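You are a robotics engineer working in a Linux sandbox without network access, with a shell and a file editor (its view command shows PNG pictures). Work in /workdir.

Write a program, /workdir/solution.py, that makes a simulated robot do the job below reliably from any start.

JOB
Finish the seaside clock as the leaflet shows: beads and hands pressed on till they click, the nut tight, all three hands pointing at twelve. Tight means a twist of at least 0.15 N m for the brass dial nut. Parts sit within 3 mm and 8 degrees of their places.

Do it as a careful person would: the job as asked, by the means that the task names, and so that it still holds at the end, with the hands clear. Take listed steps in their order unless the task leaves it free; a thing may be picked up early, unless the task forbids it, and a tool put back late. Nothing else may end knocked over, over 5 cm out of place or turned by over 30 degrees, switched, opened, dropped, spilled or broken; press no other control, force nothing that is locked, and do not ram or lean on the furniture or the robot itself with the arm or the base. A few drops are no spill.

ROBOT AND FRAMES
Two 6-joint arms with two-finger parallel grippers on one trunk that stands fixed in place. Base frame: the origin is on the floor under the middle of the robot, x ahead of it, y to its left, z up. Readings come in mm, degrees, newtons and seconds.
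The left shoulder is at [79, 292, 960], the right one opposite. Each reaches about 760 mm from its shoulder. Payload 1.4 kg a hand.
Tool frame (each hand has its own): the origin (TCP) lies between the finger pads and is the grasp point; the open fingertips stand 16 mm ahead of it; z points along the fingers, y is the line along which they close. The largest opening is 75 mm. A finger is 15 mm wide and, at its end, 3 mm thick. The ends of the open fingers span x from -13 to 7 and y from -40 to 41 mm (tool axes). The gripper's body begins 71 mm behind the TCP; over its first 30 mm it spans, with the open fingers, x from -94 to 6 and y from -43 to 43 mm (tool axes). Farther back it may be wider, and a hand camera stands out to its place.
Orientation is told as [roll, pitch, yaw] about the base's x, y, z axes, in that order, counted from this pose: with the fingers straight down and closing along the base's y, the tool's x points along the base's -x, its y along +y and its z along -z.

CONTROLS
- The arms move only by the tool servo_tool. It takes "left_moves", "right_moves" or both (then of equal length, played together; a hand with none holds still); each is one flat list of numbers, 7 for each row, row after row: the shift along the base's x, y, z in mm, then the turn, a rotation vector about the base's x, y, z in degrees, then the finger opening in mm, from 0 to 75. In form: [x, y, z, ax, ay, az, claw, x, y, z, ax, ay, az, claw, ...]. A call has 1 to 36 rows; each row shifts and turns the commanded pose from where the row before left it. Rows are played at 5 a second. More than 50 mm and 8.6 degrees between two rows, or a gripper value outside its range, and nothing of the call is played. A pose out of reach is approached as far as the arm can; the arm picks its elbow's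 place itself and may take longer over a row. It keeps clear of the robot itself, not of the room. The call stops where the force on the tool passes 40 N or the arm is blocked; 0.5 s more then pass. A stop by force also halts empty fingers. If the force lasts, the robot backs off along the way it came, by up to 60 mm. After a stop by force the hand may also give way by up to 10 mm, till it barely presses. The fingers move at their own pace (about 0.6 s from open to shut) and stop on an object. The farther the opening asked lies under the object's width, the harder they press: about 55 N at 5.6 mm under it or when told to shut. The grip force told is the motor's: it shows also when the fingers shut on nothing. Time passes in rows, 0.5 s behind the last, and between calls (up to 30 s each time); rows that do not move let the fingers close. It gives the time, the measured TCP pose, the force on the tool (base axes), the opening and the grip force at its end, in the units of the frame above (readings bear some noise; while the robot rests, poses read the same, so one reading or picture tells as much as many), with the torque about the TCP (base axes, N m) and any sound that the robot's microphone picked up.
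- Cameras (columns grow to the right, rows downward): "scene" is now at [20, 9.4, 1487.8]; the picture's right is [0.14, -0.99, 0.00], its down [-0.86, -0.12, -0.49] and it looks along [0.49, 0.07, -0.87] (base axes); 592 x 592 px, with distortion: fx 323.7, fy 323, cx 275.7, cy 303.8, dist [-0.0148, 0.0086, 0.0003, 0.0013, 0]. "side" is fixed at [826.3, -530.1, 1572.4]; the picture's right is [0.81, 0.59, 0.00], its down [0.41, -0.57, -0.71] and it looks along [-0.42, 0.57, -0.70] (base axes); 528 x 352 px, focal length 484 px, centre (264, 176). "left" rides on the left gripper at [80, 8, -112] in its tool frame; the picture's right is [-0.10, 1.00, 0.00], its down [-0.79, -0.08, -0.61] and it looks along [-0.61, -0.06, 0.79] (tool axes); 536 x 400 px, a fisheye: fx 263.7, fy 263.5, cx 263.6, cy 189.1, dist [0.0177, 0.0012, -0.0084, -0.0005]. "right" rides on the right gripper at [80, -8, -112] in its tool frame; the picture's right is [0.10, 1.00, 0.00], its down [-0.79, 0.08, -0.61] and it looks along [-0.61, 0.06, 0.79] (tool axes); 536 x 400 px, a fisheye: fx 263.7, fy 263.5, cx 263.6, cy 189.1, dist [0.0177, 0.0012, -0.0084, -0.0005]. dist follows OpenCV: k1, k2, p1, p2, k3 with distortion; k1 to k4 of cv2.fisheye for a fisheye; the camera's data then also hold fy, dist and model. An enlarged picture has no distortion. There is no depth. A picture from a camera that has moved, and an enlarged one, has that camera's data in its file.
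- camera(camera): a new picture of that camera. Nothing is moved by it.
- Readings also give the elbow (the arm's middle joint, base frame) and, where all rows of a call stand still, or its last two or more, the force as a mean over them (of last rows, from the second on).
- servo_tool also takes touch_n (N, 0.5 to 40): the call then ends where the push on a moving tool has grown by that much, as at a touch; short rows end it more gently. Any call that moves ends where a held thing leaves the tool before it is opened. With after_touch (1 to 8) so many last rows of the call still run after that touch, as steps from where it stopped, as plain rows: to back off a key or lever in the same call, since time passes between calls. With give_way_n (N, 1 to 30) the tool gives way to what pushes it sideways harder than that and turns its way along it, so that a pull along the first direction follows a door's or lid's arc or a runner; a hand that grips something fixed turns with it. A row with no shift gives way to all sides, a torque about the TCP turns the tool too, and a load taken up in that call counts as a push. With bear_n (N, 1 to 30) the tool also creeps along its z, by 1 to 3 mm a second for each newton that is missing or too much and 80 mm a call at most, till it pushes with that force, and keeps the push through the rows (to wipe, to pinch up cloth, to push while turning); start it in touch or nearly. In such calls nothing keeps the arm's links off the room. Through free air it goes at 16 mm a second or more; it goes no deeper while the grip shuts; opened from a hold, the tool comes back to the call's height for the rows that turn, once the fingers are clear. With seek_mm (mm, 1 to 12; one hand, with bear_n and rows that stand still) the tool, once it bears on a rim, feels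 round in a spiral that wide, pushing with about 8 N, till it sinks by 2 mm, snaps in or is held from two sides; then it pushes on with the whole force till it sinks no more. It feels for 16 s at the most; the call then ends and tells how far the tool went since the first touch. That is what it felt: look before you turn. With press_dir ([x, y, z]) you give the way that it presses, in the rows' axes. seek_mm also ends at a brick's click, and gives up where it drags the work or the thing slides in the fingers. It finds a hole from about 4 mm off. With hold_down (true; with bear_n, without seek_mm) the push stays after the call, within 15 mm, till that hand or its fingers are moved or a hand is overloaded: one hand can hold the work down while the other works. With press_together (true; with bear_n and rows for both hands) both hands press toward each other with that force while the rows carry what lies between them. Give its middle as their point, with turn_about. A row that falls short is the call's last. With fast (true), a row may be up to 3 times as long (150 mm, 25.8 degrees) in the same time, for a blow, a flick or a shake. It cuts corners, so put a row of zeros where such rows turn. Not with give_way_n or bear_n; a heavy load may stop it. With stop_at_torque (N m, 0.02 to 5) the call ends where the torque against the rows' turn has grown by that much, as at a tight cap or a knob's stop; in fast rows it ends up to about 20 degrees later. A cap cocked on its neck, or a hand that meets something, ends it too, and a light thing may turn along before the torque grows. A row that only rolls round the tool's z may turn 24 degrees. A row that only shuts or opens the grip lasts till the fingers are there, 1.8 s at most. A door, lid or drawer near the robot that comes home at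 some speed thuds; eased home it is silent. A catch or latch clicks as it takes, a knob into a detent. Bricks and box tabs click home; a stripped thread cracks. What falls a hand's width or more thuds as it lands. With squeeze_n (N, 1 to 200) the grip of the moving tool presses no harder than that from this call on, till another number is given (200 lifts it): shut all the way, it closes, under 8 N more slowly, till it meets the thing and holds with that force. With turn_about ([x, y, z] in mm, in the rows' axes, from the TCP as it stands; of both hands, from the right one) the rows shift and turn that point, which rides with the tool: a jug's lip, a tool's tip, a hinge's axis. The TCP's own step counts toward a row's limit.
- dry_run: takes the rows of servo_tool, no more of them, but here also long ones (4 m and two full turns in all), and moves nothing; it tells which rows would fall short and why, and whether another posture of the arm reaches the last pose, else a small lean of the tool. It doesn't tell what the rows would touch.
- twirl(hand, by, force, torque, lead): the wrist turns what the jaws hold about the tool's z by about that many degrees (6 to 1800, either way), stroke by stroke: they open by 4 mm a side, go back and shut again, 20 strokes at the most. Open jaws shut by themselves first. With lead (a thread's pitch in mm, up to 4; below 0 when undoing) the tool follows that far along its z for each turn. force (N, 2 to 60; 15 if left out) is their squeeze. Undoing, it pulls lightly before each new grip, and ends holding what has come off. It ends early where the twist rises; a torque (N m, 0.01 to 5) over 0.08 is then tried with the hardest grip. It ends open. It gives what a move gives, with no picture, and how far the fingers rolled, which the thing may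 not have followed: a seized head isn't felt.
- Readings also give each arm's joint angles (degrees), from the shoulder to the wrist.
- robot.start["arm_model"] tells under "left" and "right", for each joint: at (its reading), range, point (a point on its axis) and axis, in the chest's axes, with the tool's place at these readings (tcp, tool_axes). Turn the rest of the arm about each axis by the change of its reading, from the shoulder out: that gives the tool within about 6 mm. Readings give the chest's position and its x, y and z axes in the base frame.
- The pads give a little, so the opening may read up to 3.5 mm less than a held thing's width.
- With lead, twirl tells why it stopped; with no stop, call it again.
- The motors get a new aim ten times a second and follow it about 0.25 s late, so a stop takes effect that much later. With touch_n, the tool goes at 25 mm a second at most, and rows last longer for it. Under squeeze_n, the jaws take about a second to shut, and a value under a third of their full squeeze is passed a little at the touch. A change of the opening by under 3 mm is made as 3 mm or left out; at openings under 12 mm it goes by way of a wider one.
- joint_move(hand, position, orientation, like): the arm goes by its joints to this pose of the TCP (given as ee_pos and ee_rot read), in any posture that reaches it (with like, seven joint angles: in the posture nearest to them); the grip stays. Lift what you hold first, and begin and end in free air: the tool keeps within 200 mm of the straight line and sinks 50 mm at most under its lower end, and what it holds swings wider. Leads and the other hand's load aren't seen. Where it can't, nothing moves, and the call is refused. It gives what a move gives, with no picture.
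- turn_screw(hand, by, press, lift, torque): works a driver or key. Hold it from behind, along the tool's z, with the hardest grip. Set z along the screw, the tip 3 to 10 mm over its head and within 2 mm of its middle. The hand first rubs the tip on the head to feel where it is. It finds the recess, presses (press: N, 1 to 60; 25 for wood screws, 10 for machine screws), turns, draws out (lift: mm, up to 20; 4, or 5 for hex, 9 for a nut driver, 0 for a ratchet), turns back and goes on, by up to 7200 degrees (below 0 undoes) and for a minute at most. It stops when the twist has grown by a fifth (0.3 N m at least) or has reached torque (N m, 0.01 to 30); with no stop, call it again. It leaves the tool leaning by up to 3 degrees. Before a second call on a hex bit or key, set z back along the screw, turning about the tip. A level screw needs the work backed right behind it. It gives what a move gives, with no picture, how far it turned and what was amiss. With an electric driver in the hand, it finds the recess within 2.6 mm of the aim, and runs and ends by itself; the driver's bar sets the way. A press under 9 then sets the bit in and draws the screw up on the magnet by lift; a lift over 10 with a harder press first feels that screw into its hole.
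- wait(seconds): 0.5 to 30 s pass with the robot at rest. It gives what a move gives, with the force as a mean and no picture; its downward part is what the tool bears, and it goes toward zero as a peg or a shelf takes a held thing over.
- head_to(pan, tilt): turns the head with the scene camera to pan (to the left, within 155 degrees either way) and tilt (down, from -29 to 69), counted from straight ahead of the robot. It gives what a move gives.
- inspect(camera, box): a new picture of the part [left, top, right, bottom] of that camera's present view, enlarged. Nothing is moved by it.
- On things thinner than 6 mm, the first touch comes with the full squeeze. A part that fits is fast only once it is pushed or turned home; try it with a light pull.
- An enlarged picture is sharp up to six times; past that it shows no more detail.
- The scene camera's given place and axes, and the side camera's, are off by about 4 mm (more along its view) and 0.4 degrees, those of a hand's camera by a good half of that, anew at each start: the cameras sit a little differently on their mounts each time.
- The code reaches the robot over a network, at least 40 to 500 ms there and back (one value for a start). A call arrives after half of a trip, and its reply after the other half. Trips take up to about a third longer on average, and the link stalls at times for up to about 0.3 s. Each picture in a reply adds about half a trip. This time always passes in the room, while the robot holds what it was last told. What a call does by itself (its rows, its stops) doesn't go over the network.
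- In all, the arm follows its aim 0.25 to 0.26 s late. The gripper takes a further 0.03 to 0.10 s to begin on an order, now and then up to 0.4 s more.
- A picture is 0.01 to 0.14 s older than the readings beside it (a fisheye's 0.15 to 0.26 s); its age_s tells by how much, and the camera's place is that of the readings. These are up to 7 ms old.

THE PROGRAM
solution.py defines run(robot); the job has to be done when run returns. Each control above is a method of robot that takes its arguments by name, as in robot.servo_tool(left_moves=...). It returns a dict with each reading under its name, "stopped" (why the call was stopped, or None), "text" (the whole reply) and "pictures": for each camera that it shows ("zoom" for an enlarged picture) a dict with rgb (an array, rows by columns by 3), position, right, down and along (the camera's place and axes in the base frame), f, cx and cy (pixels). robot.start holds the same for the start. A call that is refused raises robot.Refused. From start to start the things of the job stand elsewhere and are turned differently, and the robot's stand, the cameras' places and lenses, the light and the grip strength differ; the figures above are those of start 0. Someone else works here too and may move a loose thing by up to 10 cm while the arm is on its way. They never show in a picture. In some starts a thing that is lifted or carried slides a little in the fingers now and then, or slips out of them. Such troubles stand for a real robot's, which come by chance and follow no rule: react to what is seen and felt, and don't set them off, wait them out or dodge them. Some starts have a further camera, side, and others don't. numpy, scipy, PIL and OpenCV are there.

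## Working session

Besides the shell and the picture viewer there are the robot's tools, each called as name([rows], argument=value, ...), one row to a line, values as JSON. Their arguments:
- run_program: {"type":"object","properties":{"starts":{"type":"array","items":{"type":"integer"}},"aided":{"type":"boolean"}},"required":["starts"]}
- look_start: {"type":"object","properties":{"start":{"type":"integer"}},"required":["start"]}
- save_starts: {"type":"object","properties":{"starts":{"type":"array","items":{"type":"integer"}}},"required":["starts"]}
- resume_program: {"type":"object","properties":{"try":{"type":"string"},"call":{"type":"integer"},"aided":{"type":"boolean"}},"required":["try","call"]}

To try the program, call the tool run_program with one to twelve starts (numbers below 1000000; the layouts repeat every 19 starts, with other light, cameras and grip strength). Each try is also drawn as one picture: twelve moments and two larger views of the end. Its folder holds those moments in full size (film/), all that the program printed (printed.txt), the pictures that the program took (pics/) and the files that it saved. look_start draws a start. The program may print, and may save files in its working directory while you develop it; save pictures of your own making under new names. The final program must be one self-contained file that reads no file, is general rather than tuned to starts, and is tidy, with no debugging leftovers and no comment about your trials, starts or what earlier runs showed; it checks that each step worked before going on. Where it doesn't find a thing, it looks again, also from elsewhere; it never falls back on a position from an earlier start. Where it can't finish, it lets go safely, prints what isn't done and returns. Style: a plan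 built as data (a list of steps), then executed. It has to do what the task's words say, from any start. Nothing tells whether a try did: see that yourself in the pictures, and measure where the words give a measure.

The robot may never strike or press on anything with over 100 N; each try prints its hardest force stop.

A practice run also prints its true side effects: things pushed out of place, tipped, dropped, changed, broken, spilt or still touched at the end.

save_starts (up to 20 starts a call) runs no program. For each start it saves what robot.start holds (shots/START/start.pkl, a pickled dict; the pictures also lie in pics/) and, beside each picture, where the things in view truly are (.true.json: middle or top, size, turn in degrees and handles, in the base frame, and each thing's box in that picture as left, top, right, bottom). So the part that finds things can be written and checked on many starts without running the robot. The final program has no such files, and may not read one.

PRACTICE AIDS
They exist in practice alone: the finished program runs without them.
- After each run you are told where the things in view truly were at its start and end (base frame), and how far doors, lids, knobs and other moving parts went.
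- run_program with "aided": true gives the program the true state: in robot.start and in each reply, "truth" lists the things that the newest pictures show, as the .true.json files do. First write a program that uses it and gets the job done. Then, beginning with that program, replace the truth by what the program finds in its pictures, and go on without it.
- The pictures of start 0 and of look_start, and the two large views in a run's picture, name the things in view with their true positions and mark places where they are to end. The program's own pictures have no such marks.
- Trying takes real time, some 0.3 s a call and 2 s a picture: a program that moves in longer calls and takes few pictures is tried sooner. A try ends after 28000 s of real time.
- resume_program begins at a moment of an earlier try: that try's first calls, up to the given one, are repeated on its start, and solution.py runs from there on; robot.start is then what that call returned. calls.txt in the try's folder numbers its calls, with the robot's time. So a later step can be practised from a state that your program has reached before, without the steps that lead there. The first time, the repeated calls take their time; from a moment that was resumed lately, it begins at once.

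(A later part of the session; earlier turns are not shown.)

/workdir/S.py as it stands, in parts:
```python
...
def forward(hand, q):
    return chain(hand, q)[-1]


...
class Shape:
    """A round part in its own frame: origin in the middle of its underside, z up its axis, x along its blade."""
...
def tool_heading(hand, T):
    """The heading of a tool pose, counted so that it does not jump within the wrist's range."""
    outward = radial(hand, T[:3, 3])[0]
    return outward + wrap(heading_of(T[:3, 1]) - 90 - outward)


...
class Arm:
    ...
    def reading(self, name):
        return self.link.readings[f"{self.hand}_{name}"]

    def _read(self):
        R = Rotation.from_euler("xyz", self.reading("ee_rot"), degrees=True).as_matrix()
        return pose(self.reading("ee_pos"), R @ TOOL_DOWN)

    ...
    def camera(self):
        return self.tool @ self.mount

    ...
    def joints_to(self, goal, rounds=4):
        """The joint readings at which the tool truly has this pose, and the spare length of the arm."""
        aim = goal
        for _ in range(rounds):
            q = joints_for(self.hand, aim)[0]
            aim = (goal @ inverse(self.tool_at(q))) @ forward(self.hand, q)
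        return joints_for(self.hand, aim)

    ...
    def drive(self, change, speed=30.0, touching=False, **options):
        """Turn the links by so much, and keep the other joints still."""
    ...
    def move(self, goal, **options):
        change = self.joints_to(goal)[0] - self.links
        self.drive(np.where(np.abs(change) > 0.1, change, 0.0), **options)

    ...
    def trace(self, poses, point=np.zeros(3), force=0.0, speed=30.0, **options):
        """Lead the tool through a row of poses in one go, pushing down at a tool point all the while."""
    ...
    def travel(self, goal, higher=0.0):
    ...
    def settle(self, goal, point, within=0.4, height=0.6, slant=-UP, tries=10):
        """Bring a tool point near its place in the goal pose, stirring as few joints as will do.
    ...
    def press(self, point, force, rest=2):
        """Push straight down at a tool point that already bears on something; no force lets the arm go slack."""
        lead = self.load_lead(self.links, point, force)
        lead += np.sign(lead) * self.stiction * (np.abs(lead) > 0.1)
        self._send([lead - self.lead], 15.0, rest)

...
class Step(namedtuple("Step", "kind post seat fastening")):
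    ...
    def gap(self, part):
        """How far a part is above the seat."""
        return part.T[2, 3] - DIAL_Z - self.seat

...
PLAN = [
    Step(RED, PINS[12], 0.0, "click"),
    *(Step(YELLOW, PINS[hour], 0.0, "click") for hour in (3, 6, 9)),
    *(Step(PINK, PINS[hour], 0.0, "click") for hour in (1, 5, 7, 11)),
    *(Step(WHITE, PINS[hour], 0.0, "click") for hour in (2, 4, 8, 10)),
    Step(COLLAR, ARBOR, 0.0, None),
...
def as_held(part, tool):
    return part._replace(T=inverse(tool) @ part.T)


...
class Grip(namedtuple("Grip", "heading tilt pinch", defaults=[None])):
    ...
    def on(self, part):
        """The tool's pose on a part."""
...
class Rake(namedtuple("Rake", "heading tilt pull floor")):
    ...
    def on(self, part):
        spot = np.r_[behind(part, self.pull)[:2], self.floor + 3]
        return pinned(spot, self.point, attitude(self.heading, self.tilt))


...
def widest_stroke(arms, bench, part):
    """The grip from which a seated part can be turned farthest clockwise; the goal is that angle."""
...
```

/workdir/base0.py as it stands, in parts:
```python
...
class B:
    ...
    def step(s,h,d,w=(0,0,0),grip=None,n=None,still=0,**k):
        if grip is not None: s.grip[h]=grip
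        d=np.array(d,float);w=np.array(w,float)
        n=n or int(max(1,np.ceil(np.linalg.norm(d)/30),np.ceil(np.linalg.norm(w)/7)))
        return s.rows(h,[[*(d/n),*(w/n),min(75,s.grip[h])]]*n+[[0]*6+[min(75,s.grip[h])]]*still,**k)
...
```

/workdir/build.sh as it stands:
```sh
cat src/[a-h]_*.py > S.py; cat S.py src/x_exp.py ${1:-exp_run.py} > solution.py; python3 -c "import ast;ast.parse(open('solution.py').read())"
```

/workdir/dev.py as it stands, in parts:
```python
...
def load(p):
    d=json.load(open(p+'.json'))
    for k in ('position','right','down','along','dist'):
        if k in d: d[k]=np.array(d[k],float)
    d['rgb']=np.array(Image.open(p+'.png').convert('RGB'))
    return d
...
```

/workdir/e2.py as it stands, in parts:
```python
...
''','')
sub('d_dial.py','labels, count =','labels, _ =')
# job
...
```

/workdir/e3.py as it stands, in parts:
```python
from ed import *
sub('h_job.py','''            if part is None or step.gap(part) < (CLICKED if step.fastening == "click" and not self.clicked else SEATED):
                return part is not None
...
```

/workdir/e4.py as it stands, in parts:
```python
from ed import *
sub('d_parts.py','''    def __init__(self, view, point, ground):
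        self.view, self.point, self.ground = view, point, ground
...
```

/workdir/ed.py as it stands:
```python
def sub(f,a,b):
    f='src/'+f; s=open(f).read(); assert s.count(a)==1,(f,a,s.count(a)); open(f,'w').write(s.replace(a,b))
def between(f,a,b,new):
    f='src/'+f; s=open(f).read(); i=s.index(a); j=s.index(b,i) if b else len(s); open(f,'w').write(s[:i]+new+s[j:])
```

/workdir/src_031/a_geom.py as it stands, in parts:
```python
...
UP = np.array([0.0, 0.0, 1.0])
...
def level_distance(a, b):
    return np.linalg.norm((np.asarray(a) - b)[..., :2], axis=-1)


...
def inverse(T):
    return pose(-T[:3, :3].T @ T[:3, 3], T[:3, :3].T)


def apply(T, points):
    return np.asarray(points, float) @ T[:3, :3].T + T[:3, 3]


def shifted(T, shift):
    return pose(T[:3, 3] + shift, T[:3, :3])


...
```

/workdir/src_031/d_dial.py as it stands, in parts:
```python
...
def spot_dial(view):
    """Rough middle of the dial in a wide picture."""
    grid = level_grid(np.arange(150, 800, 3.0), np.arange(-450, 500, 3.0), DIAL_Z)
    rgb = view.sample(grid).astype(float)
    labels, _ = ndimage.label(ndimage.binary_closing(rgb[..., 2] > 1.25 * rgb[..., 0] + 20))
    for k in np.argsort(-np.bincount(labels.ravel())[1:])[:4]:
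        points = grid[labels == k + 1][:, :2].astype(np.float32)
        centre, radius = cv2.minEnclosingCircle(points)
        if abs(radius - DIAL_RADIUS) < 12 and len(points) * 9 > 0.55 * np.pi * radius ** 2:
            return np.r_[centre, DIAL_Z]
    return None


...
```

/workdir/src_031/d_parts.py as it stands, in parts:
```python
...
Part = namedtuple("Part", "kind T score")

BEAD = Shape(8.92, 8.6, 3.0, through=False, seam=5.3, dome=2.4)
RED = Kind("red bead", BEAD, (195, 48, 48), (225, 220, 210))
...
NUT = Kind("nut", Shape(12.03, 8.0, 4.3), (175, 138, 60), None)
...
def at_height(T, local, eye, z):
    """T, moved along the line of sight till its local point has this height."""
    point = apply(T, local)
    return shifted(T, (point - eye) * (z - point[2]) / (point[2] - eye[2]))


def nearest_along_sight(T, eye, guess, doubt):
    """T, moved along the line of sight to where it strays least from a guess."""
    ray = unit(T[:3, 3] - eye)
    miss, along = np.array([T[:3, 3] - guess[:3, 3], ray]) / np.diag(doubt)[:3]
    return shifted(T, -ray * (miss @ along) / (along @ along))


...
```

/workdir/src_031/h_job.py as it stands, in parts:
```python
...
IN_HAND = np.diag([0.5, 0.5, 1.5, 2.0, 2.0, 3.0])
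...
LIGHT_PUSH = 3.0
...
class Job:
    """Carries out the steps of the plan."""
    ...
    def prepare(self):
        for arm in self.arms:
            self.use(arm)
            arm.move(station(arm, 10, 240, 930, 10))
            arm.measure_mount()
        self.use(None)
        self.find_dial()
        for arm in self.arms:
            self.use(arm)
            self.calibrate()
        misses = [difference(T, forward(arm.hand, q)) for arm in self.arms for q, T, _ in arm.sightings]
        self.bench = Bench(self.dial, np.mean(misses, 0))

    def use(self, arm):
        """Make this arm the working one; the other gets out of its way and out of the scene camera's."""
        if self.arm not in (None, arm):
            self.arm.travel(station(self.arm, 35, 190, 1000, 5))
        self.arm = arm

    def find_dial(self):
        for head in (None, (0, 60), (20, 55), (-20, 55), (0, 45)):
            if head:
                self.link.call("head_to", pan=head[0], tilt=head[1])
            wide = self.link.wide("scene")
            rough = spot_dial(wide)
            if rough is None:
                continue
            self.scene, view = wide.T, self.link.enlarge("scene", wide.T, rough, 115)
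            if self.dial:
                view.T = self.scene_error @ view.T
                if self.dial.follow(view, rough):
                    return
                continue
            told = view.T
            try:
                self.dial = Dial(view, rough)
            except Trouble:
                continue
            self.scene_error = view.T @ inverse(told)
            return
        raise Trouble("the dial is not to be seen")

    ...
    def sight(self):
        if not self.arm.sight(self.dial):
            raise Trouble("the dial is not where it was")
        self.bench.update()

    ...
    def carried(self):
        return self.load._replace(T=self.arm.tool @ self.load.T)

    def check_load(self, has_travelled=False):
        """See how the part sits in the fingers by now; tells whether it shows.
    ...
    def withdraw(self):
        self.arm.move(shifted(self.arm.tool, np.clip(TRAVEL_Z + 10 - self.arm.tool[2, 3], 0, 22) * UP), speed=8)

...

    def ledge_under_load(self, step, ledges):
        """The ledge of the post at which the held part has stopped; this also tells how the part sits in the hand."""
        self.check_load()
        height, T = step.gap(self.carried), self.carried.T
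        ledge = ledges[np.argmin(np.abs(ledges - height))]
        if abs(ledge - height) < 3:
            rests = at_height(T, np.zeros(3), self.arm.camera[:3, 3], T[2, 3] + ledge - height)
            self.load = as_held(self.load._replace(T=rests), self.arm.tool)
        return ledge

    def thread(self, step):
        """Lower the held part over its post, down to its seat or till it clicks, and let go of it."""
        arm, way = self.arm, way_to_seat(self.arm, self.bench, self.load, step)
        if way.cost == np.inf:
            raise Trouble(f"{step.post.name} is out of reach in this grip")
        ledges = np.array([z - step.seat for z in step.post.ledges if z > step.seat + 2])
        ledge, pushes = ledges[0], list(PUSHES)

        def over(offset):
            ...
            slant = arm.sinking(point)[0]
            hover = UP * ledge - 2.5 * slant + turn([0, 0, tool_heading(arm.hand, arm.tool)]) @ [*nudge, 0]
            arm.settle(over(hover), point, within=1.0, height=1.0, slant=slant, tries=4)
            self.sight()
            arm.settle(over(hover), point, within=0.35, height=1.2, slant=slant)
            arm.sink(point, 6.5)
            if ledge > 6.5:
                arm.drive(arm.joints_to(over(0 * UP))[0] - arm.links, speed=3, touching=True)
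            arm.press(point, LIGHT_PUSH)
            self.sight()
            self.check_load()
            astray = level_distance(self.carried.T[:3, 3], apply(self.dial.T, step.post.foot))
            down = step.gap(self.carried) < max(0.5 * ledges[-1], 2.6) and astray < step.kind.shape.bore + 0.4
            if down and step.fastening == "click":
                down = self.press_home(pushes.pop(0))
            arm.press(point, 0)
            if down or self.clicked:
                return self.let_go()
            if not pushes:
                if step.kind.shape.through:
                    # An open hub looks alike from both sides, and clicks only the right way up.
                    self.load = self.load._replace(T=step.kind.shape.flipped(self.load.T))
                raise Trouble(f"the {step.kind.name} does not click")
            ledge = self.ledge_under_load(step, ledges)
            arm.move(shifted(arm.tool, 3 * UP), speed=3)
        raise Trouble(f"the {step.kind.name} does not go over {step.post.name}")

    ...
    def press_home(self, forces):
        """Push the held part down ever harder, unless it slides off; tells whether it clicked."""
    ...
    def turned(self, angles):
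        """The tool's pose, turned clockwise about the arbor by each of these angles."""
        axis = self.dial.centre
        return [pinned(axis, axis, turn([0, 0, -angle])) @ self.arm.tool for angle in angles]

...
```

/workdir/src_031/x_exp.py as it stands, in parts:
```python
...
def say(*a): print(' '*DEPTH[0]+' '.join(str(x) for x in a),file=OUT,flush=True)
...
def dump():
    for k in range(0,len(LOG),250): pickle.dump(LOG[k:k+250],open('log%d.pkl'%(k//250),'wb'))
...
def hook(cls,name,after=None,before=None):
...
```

View /workdir/pics/g.png

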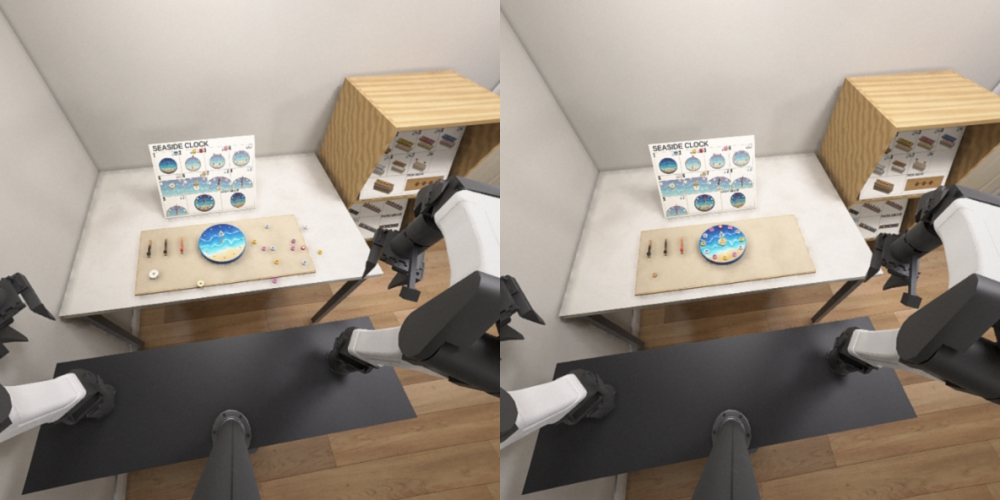

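```bash
cd /workdir && cat > e1.py <<'EOF'
from ed import *
sub('d_dial.py',"> 0.55 * np.pi","> 0.35 * np.pi")
sub('d_parts.py',"Shape(8.92, 8.6, 3.0","Shape(8.96, 8.65, 3.0")
sub('h_job.py','''            rough = spot_dial(wide)
            if rough is None:
                continue
''','''            rough = spot_dial(wide)
            if rough is None and not self.dial:
                continue
            rough = apply(inverse(self.scene_error), self.dial.centre) if rough is None else rough
''')
between('h_job.py','    def ledge_under_load(','    def thread(','''    def is_down(self, step, ledges):
        """Whether the held part has gone over its post. How far it is from the camera is known least well."""
        T, seat = self.carried.T, self.dial.T @ step.pose
        likely = nearest_along_sight(T, self.arm.camera[:3, 3], shifted(seat, UP * step.gap(self.carried)), IN_HAND)
        return (likely[2, 3] - seat[2, 3] < max(0.5 * ledges[-1], 2.6) and np.linalg.norm(likely - T) < 5
                and level_distance(likely[:3, 3], seat[:3, 3]) < step.kind.shape.bore + 0.4)

    def ledge_under_load(self, step, ledges):
        """The ledge of the post on which the held part bears; this also tells how the part sits in the hand."""
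        height, T = step.gap(self.carried), self.carried.T
        ledge = ledges[np.argmin(np.abs(ledges - height))]
        if abs(ledge - height) < 4 and level_distance(T[:3, 3], apply(self.dial.T, step.post.foot)) < 6:
            rests = at_height(T, np.zeros(3), self.arm.camera[:3, 3], T[2, 3] + ledge - height)
            self.load = as_held(self.load._replace(T=rests), self.arm.tool)
        return ledge

    def feel(self):
        """Let the held part bear lightly on what is under it, and see where it is."""
        self.arm.press(self.load.T[:3, 3], LIGHT_PUSH)
        self.sight()
        self.check_load()

''')
between('h_job.py','            arm.press(point, LIGHT_PUSH)\n            self.sight()\n            self.check_load()\n            astray','            if down or self.clicked:','''            self.feel()
            down = self.is_down(step, ledges)
            if down and step.fastening == "click" and not self.press_home(pushes.pop(0)):
                down = False
                self.feel()
            ledge = self.ledge_under_load(step, ledges)
            arm.press(point, 0)
''')
sub('h_job.py','''            ledge = self.ledge_under_load(step, ledges)
            arm.move(''','''            arm.move(''')
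EOF
PYTHONPATH=. python3 e1.py && cat > exp_reach.py <<'EOF'
def _dr(r,b,a,ch,**k):
    with np.printoptions(precision=2): say('drive',ch,'moved',a.q-b[0],'lead',a.lead,'sag',a.sag-b[1])
hook(Arm,'drive',_dr,lambda a,*x,**k:(a.q,a.sag))
def _run(robot):
    j=Job(robot); J[0]=j; j.step=PLAN[13]; j.prepare(); say('GO')
    part=Part(NUT,j.dial.T@PLAN[13].pose,0)
    _,arm,grip,sweep=widest_stroke(j.arms,j.bench,part); j.use(arm); arm.claw=60
    say(arm.hand,grip,sweep,arm.joints_to(grip.on(part)))
    say(robot.dry_run(**{arm.hand+'_moves':[0,0,0,0,0,0,50]})['text'])
    say(robot.dry_run(**{arm.hand+'_moves':[900,0,0,0,0,0,50]})['text'])
    arm.travel(shifted(grip.on(part),6*UP)); say(j.link.readings['text'])
    part=part._replace(T=shifted(part.T,8*UP))
    for k in range(9):
        j.sight()
        arm.settle(grip.on(part),grip.point,within=1,height=.8,tries=6); say('stiction',arm.stiction.round(2).tolist())
        arm.trace(j.turned(np.arange(3,sweep+1,3)))
        headings=np.linspace(tool_heading(arm.hand,arm.tool),grip.heading,12)
        arm.trace([shifted(grip._replace(heading=h).on(part),2*UP) for h in headings])
    j.withdraw(); j.use(None)
EOF
cat exp_run.py exp_reach.py > exp2.py && sh build.sh exp2.py && python3 lint.py && sed -n '/def thread/,/# Making fast/p' src/h_job.py | tail -28; sed -n '/^SHOULDER\|^JOINT/,$p' src/a_geom.py
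```

```text
once run
                raise Trouble(f"the {step.kind.name} has shifted in the fingers")
            point = self.load.T[:3, 3]
            slant = arm.sinking(point)[0]
            hover = UP * ledge - 2.5 * slant + turn([0, 0, tool_heading(arm.hand, arm.tool)]) @ [*nudge, 0]
            arm.settle(over(hover), point, within=1.0, height=1.0, slant=slant, tries=4)
            self.sight()
            arm.settle(over(hover), point, within=0.35, height=1.2, slant=slant)
            arm.sink(point, 6.5)
            if ledge > 6.5:
                arm.drive(arm.joints_to(over(0 * UP))[0] - arm.links, speed=3, touching=True)
            self.feel()
            down = self.is_down(step, ledges)
            if down and step.fastening == "click" and not self.press_home(pushes.pop(0)):
                down = False
                self.feel()
            ledge = self.ledge_under_load(step, ledges)
            arm.press(point, 0)
            if down or self.clicked:
                return self.let_go()
            if not pushes:
                if step.kind.shape.through:
                    # An open hub looks alike from both sides, and clicks only the right way up.
                    self.load = self.load._replace(T=step.kind.shape.flipped(self.load.T))
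                raise Trouble(f"the {step.kind.name} does not click")
            arm.move(shifted(arm.tool, 3 * UP), speed=3)
        raise Trouble(f"the {step.kind.name} does not go over {step.post.name}")

    # Making fast
SHOULDER = {"left": np.array([60.0, 300.0, 960.0]), "right": np.array([60.0, -300.0, 960.0])}
LINKS = np.array([[0, 0, 0], [20, 0, 0], [0, 0, 264], [245, 0, 60], [0, 0, -74], [0, 0, 0]], float)
JOINT_AXES = np.array([[0, 0, 1], [0, 1, 0], [0, 1, 0], [0, 1, 0], [1, 0, 0], [0, 0, 1]], float)
JOINT_ZERO = np.array([0, 0, 90, 90, 0, 0], float)
JOINT_LOW = np.array([-148, -88, 2, -88, -88, -118], float)
JOINT_HIGH = np.array([148, 118, 175, 88, 88, 118], float)
FLANGE = pose([-44, 0, -166.3], TOOL_DOWN)


def chain(hand, q):
    """Frames of the six joints and of the tool."""
    T, frames = pose(SHOULDER[hand]), []
    for link, R in zip(LINKS, turn(JOINT_AXES * (q - JOINT_ZERO)[:, None])):
        T = T @ pose(link, R)
        frames.append(T)
    return frames + [T @ FLANGE]


def forward(hand, q):
    return chain(hand, q)[-1]


def joints_for(hand, T):
    """Elbow-up joint angles for a tool pose, and by how many mm the arm is longer than needed."""
    wrist = T @ inverse(FLANGE)
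    centre = wrist[:3, 3] - SHOULDER[hand]
    yaw = heading_of(centre)
    back = turn([0, 0, -yaw])
    centre, R = back @ centre, back @ wrist[:3, :3]
    pitch = np.arctan2(R[0, 2], R[2, 2])
    side = -np.arcsin(np.clip(R[1, 2], -1, 1))
    roll = np.arctan2(R[1, 0], R[1, 1])
    x = centre[0] - LINKS[4, 2] * np.sin(pitch) - LINKS[1, 0]
    z = centre[2] - LINKS[4, 2] * np.cos(pitch)
    upper, fore, span = LINKS[2, 2], np.linalg.norm(LINKS[3]), np.hypot(x, z)
    bend = np.arccos(np.clip((span ** 2 - upper ** 2 - fore ** 2) / (2 * upper * fore), -1, 1))
    shoulder = np.arctan2(x, z) - np.arctan2(fore * np.sin(bend), upper + fore * np.cos(bend))
    elbow = bend - np.arctan2(LINKS[3, 0], LINKS[3, 2])
    q = np.degrees([0, shoulder, elbow, pitch - shoulder - elbow, side, roll]) + JOINT_ZERO
    q[0] = yaw
    return q, upper + fore - span


def radial(hand, point):
    """Heading and level distance of a point from an arm's foot."""
    d = np.asarray(point)[:2] - SHOULDER[hand][:2]
    return heading_of(d), float(np.linalg.norm(d))
```

run_program(starts=[157,138])

```text
start 157: the program ran to its end; ended at 223 s after 108 calls; force stops 0; side effects: none; picture: runs/032_start157/film.png
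truly, at the start (base frame, mm): white dial collar middle [451.0, 222.0, 761.0], turned -90.0 degrees; red flower bead middle [488.0, -369.0, 757.0], turned -2.0 degrees; pink flower bead middle [366.0, -223.0, 746.0], turned 100.0 degrees; white flower bead middle [619.0, -250.0, 757.0], turned -5.0 degrees; yellow flower bead middle [464.0, -436.0, 746.0], turned 108.0 degrees; white flower bead middle [504.0, -247.0, 757.0], turned -90.0 degrees; pink flower bead middle [527.0, -341.0, 757.0], turned 167.0 degrees; yellow flower bead middle [547.0, -180.0, 757.0], turned 35.0 degrees; pink flower bead middle [491.0, -327.0, 757.0], turned 26.0 degrees; white flower bead middle [419.0, -352.0, 757.0], turned -123.0 degrees; yellow flower bead middle [439.0, -247.0, 757.0], turned -90.0 degrees; white flower bead middle [598.0, -420.0, 746.0], turned 96.0 degrees; pink flower bead middle [508.0, -211.0, 757.0], turned 11.0 degrees; brass dial nut middle [388.0, 51.0, 755.0], turned 173.0 degrees; hour hand middle [565.0, 246.0, 762.0], turned -90.0 degrees; minute hand middle [575.0, 181.0, 762.0], turned -90.0 degrees
truly, at the end (base frame, mm): white dial collar middle [451.0, 222.0, 761.0], turned -90.0 degrees; red flower bead middle [488.0, -369.0, 757.0], turned -2.0 degrees; pink flower bead middle [366.0, -223.0, 746.0], turned 100.0 degrees; white flower bead middle [619.0, -250.0, 757.0], turned -5.0 degrees; yellow flower bead middle [464.0, -436.0, 746.0], turned 108.0 degrees; white flower bead middle [504.0, -247.0, 757.0], turned -90.0 degrees; pink flower bead middle [527.0, -341.0, 757.0], turned 167.0 degrees; yellow flower bead middle [547.0, -180.0, 757.0], turned 35.0 degrees; pink flower bead middle [491.0, -327.0, 757.0], turned 26.0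 degrees; white flower bead middle [419.0, -352.0, 757.0], turned -123.0 degrees; yellow flower bead middle [439.0, -247.0, 757.0], turned -90.0 degrees; white flower bead middle [598.0, -420.0, 746.0], turned 96.0 degrees; pink flower bead middle [508.0, -211.0, 757.0], turned 11.0 degrees; brass dial nut middle [388.0, 51.0, 755.0], turned 173.0 degrees; hour hand middle [565.0, 246.0, 762.0], turned -90.0 degrees; minute hand middle [575.0, 181.0, 762.0], turned -90.0 degrees

start 138: the program ran to its end; ended at 255 s after 108 calls; force stops 0; side effects: none; picture: runs/032_start138/film.png
truly, at the start (base frame, mm): white dial collar middle [451.0, 222.0, 761.0], turned -90.0 degrees; red flower bead middle [488.0, -369.0, 757.0], turned -2.0 degrees; pink flower bead middle [366.0, -223.0, 746.0], turned 100.0 degrees; white flower bead middle [619.0, -250.0, 757.0], turned -5.0 degrees; yellow flower bead middle [464.0, -436.0, 746.0], turned 108.0 degrees; white flower bead middle [504.0, -247.0, 757.0], turned -90.0 degrees; pink flower bead middle [527.0, -341.0, 757.0], turned 167.0 degrees; yellow flower bead middle [547.0, -180.0, 757.0], turned 35.0 degrees; pink flower bead middle [491.0, -327.0, 757.0], turned 26.0 degrees; white flower bead middle [419.0, -352.0, 757.0], turned -123.0 degrees; yellow flower bead middle [439.0, -247.0, 757.0], turned -90.0 degrees; white flower bead middle [598.0, -420.0, 746.0], turned 96.0 degrees; pink flower bead middle [508.0, -211.0, 757.0], turned 11.0 degrees; brass dial nut middle [388.0, 51.0, 755.0], turned 173.0 degrees; hour hand middle [565.0, 246.0, 762.0], turned -90.0 degrees; minute hand middle [575.0, 181.0, 762.0], turned -90.0 degrees
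truly, at the end (base frame, mm): white dial collar middle [451.0, 222.0, 761.0], turned -90.0 degrees; red flower bead middle [488.0, -369.0, 757.0], turned -2.0 degrees; pink flower bead middle [366.0, -223.0, 746.0], turned 100.0 degrees; white flower bead middle [619.0, -250.0, 757.0], turned -5.0 degrees; yellow flower bead middle [464.0, -436.0, 746.0], turned 108.0 degrees; white flower bead middle [504.0, -247.0, 757.0], turned -90.0 degrees; pink flower bead middle [527.0, -341.0, 757.0], turned 167.0 degrees; yellow flower bead middle [547.0, -180.0, 757.0], turned 35.0 degrees; pink flower bead middle [491.0, -327.0, 757.0], turned 26.0 degrees; white flower bead middle [419.0, -352.0, 757.0], turned -123.0 degrees; yellow flower bead middle [439.0, -247.0, 757.0], turned -90.0 degrees; white flower bead middle [598.0, -420.0, 746.0], turned 96.0 degrees; pink flower bead middle [508.0, -211.0, 757.0], turned 11.0 degrees; brass dial nut middle [388.0, 51.0, 755.0], turned 173.0 degrees; hour hand middle [565.0, 246.0, 762.0], turned -90.0 degrees; minute hand middle [575.0, 181.0, 762.0], turned -90.0 degrees
```

```bash
cd /workdir && awk '/^GO/{f=1} f' runs/032_start157/log.txt | grep -v "^left_\|^chest\|^head\|sight\|^right_[fwg]" | tr -s ' ' | sed 's/0\./\./g; s/ sag \[.*//' | cut -c1-330 | head -44
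```

```text
GO
right Grip(heading=76.53954467122821, tilt=30, pinch=None) 100 (array([22.8, 61.6, 52.6, 46.4, 25.2, 52.7]), np.float64(29.289195392466866))
every row is in reach
right hand would fall short: row 1 (row 1: joint 4 at its end (1 is at the shoulder); short by 847.0 mm and .0 degrees; no clear posture reaches the last pose from here)
time_s: 69.3
right_ee_pos: [558.0, -47.6, 808.7]
right_ee_rot: [-1.0, -31.4, 8.1]
right_joint angles: [22.8, 62.5, .0, 5.0, 48.3, 64.6, -52.6]
right_elbow: [294.0, -20.9, 1081.9]
right joints allow a turn about the tool's z of: [17.0, -6.0]
 drive [ . . -1.26 1.95 -.58 . ] moved [ .27 -.12 -.73 1.71 -.67 .23] lead [ .14 .12 -.65 .34 -.26 -.23]
 drive [ . . -.34 . . -.3 ] moved [-.1 -.02 .13 -.61 .03 -.3 ] lead [ .1 .02 -.62 .61 -.03 -.29]
 drive [ . . -.47 .68 . . ] moved [-.03 .1 -.26 .37 .02 .03] lead [ .03 -.1 -.52 .37 -.02 -.03]
 drive [ . . . . . -.09] moved [-.02 -.16 -.35 .43 -.05 -.02] lead [ .02 .16 .35 -.43 .05 -.29]
 drive [ . . . . -.18 -.45] moved [-.09 .06 -.16 .15 .02 -.25] lead [ .09 -.06 .16 -.15 -.34 -.33]
 drive [. . .3 . . .79] moved [ .23 -.09 .53 .29 .01 1.07] lead [ .14 .09 .34 -.29 -.01 .13]
settle False 6 [-2.4 -1.2 -.8] sag .6
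stiction [.16, .7, .43, .24, .25, .21]
settle True 0 [-.7 .1 .4] sag -.2
stiction [.16, .7, .43, .24, .25, .21]
 drive [ . . .47 -.53 .19 . ] moved [ .32 .06 -.11 .04 -.01 -.02] lead [ .09 -.06 .81 -.59 .33 .02]
 drive [ . . .46 -.47 .19 . ] moved [-.12 -.05 .46 -.18 .41 .11] lead [ .12 .05 .58 -.48 .17 -.11]
 drive [. . . . . 1.] moved [-.05 .03 -.07 .03 .03 .96] lead [ .05 -.03 .07 -.03 -.03 .23]
settle True 3 [-.5 . .2] sag .3
stiction [.13, .7, .58, .36, .25, .21]
 drive [ . . .64 -.63 . . ] moved [ .17 .05 .73 -.67 .07 .07] lead [ .15 -.05 .52 -.33 -.07 -.07]
settle True 1 [-.4 -.2 -.8] sag -.2
stiction [.14, .7, .56, .35, .25, .21]
 drive [. . .26 . . .4 ] moved [ .23 .01 .59 .06 -.04 .69] lead [ .12 -.01 .34 -.06 .04 .1 ]
 drive [ . . . -.71 . -.87] moved [-.09 .1 -.28 -.15 .01 -1. ] lead [ .09 -.1 .28 -.58 -.01 -.2 ]
 drive [ . . . -.28 . . ] moved [-.07 -.03 -.62 -.11 -.01 .06] lead [ .07 .03 .62 -.42 .01 -.06]
 drive [. . .47 . . . ] moved [ .12 -. .69 -.14 -.01 -.12] lead [.14 . .39 .14 .01 .12]
 drive [. . . . . .36] moved [-.02 .04 -1.08 .62 -.02 .42] lead [ .02 -.04 1.08 -.62 .02 .22]
 drive [. . .7 . . .45] moved [-.04 -.08 .84 .01 .02 .29] lead [ .04 .08 .42 -.01 -.02 .27]
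settle False 6 [-1.2 -.6 -.2] sag .3
stiction [.13, .7, .47, .35, .25, .21]
 drive [ . . . . . -.1] moved [ .19 .04 -.09 .39 .1 -.01] lead [ .14 -.04 .09 -.39 -.1 -.33]
 drive [ . . .34 -.78 . -.2 ] moved [-.08 .02 .89 -1.19 .05 -.4 ] lead [ .08 -.02 .25 -.18 -.05 -.21]
 drive [ . . -.53 .36 . . ] moved [-.07 -.07 -1.48 1.29 -.05 .03] lead [ .07 .07 .15 -.26 .05 -.03]
 drive [ . . .94 -.89 . . ] moved [ .12 -.1 1.07 -.83 -.03 -.12] lead [ .15 .1 .19 -.14 .03 .12]
settle True 4 [-.8 -.2 .2] sag .2
stiction [.14, .7, .23, .12, .25, .25]
 drive [ . . .46 -.34 . .29] moved [ .18 .06 .06 -.32 .01 .35] lead [ .15 -.06 .49 -.13 -.01 .23]
 drive [ . . . .48 -.18 . ] moved [-.03 .13 -.53 1.23 -.32 .06] lead [ .03 -.13 .53 -.21 -.24 -.06]
```

```bash
cd /workdir && cat > exp_noise.py <<'EOF'
def _run(robot):
    j=Job(robot); J[0]=j; arm=j.arms[1]; R=[]
    def rec(k): R.append((k,arm._read(),arm.reading('joint angles'),arm.reading('elbow')))
    for k,q in enumerate(([-5,35,60,50,25,52],[-20,10,100,70,0,0],[0,42,40,40,-10,-20])):
        arm.drive(np.array(q,float)-arm.links)
        for n in range(14):
            arm.drive(np.array([0,0,0,0,0,1.0])); rec(k)
        for n in range(3):
            arm.grip(70); rec(k+10)
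    pickle.dump(R,open('noise.pkl','wb'))
EOF
cat exp_run.py exp_noise.py > exp2.py && sh build.sh exp2.py && python3 -c "
from S import *
for q in ([-5,35,60,50,25,52],[-20,10,100,70,0,0],[0,42,40,40,-10,-20]): print(forward('right',np.array(q,float))[:3,3])"
```

```text
[ 597.17704595 -307.99098804 1003.05476101]
[ 316.14989022 -393.23093555  952.27586893]
[ 672.86499514 -314.05743204 1087.25436319]
```

run_program(starts=[157])

```text
start 157: the program ran to its end; ended at 60 s after 54 calls; force stops 0; side effects: none; picture: runs/033_start157/film.png
truly, at the start (base frame, mm): white dial collar middle [451.0, 222.0, 761.0], turned -90.0 degrees; red flower bead middle [488.0, -369.0, 757.0], turned -2.0 degrees; pink flower bead middle [366.0, -223.0, 746.0], turned 100.0 degrees; white flower bead middle [619.0, -250.0, 757.0], turned -5.0 degrees; yellow flower bead middle [464.0, -436.0, 746.0], turned 108.0 degrees; white flower bead middle [504.0, -247.0, 757.0], turned -90.0 degrees; pink flower bead middle [527.0, -341.0, 757.0], turned 167.0 degrees; yellow flower bead middle [547.0, -180.0, 757.0], turned 35.0 degrees; pink flower bead middle [491.0, -327.0, 757.0], turned 26.0 degrees; white flower bead middle [419.0, -352.0, 757.0], turned -123.0 degrees; yellow flower bead middle [439.0, -247.0, 757.0], turned -90.0 degrees; white flower bead middle [598.0, -420.0, 746.0], turned 96.0 degrees; pink flower bead middle [508.0, -211.0, 757.0], turned 11.0 degrees; brass dial nut middle [388.0, 51.0, 755.0], turned 173.0 degrees; hour hand middle [565.0, 246.0, 762.0], turned -90.0 degrees; minute hand middle [575.0, 181.0, 762.0], turned -90.0 degrees
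truly, at the end (base frame, mm): white dial collar middle [451.0, 222.0, 761.0], turned -90.0 degrees; red flower bead middle [488.0, -369.0, 757.0], turned -2.0 degrees; pink flower bead middle [366.0, -223.0, 746.0], turned 100.0 degrees; white flower bead middle [619.0, -250.0, 757.0], turned -5.0 degrees; yellow flower bead middle [464.0, -436.0, 746.0], turned 108.0 degrees; white flower bead middle [504.0, -247.0, 757.0], turned -90.0 degrees; pink flower bead middle [527.0, -341.0, 757.0], turned 167.0 degrees; yellow flower bead middle [547.0, -180.0, 757.0], turned 35.0 degrees; pink flower bead middle [491.0, -327.0, 757.0], turned 26.0 degrees; white flower bead middle [419.0, -352.0, 757.0], turned -123.0 degrees; yellow flower bead middle [439.0, -247.0, 757.0], turned -90.0 degrees; white flower bead middle [598.0, -420.0, 746.0], turned 96.0 degrees; pink flower bead middle [508.0, -211.0, 757.0], turned 11.0 degrees; brass dial nut middle [388.0, 51.0, 755.0], turned 173.0 degrees; hour hand middle [565.0, 246.0, 762.0], turned -90.0 degrees; minute hand middle [575.0, 181.0, 762.0], turned -90.0 degrees
```

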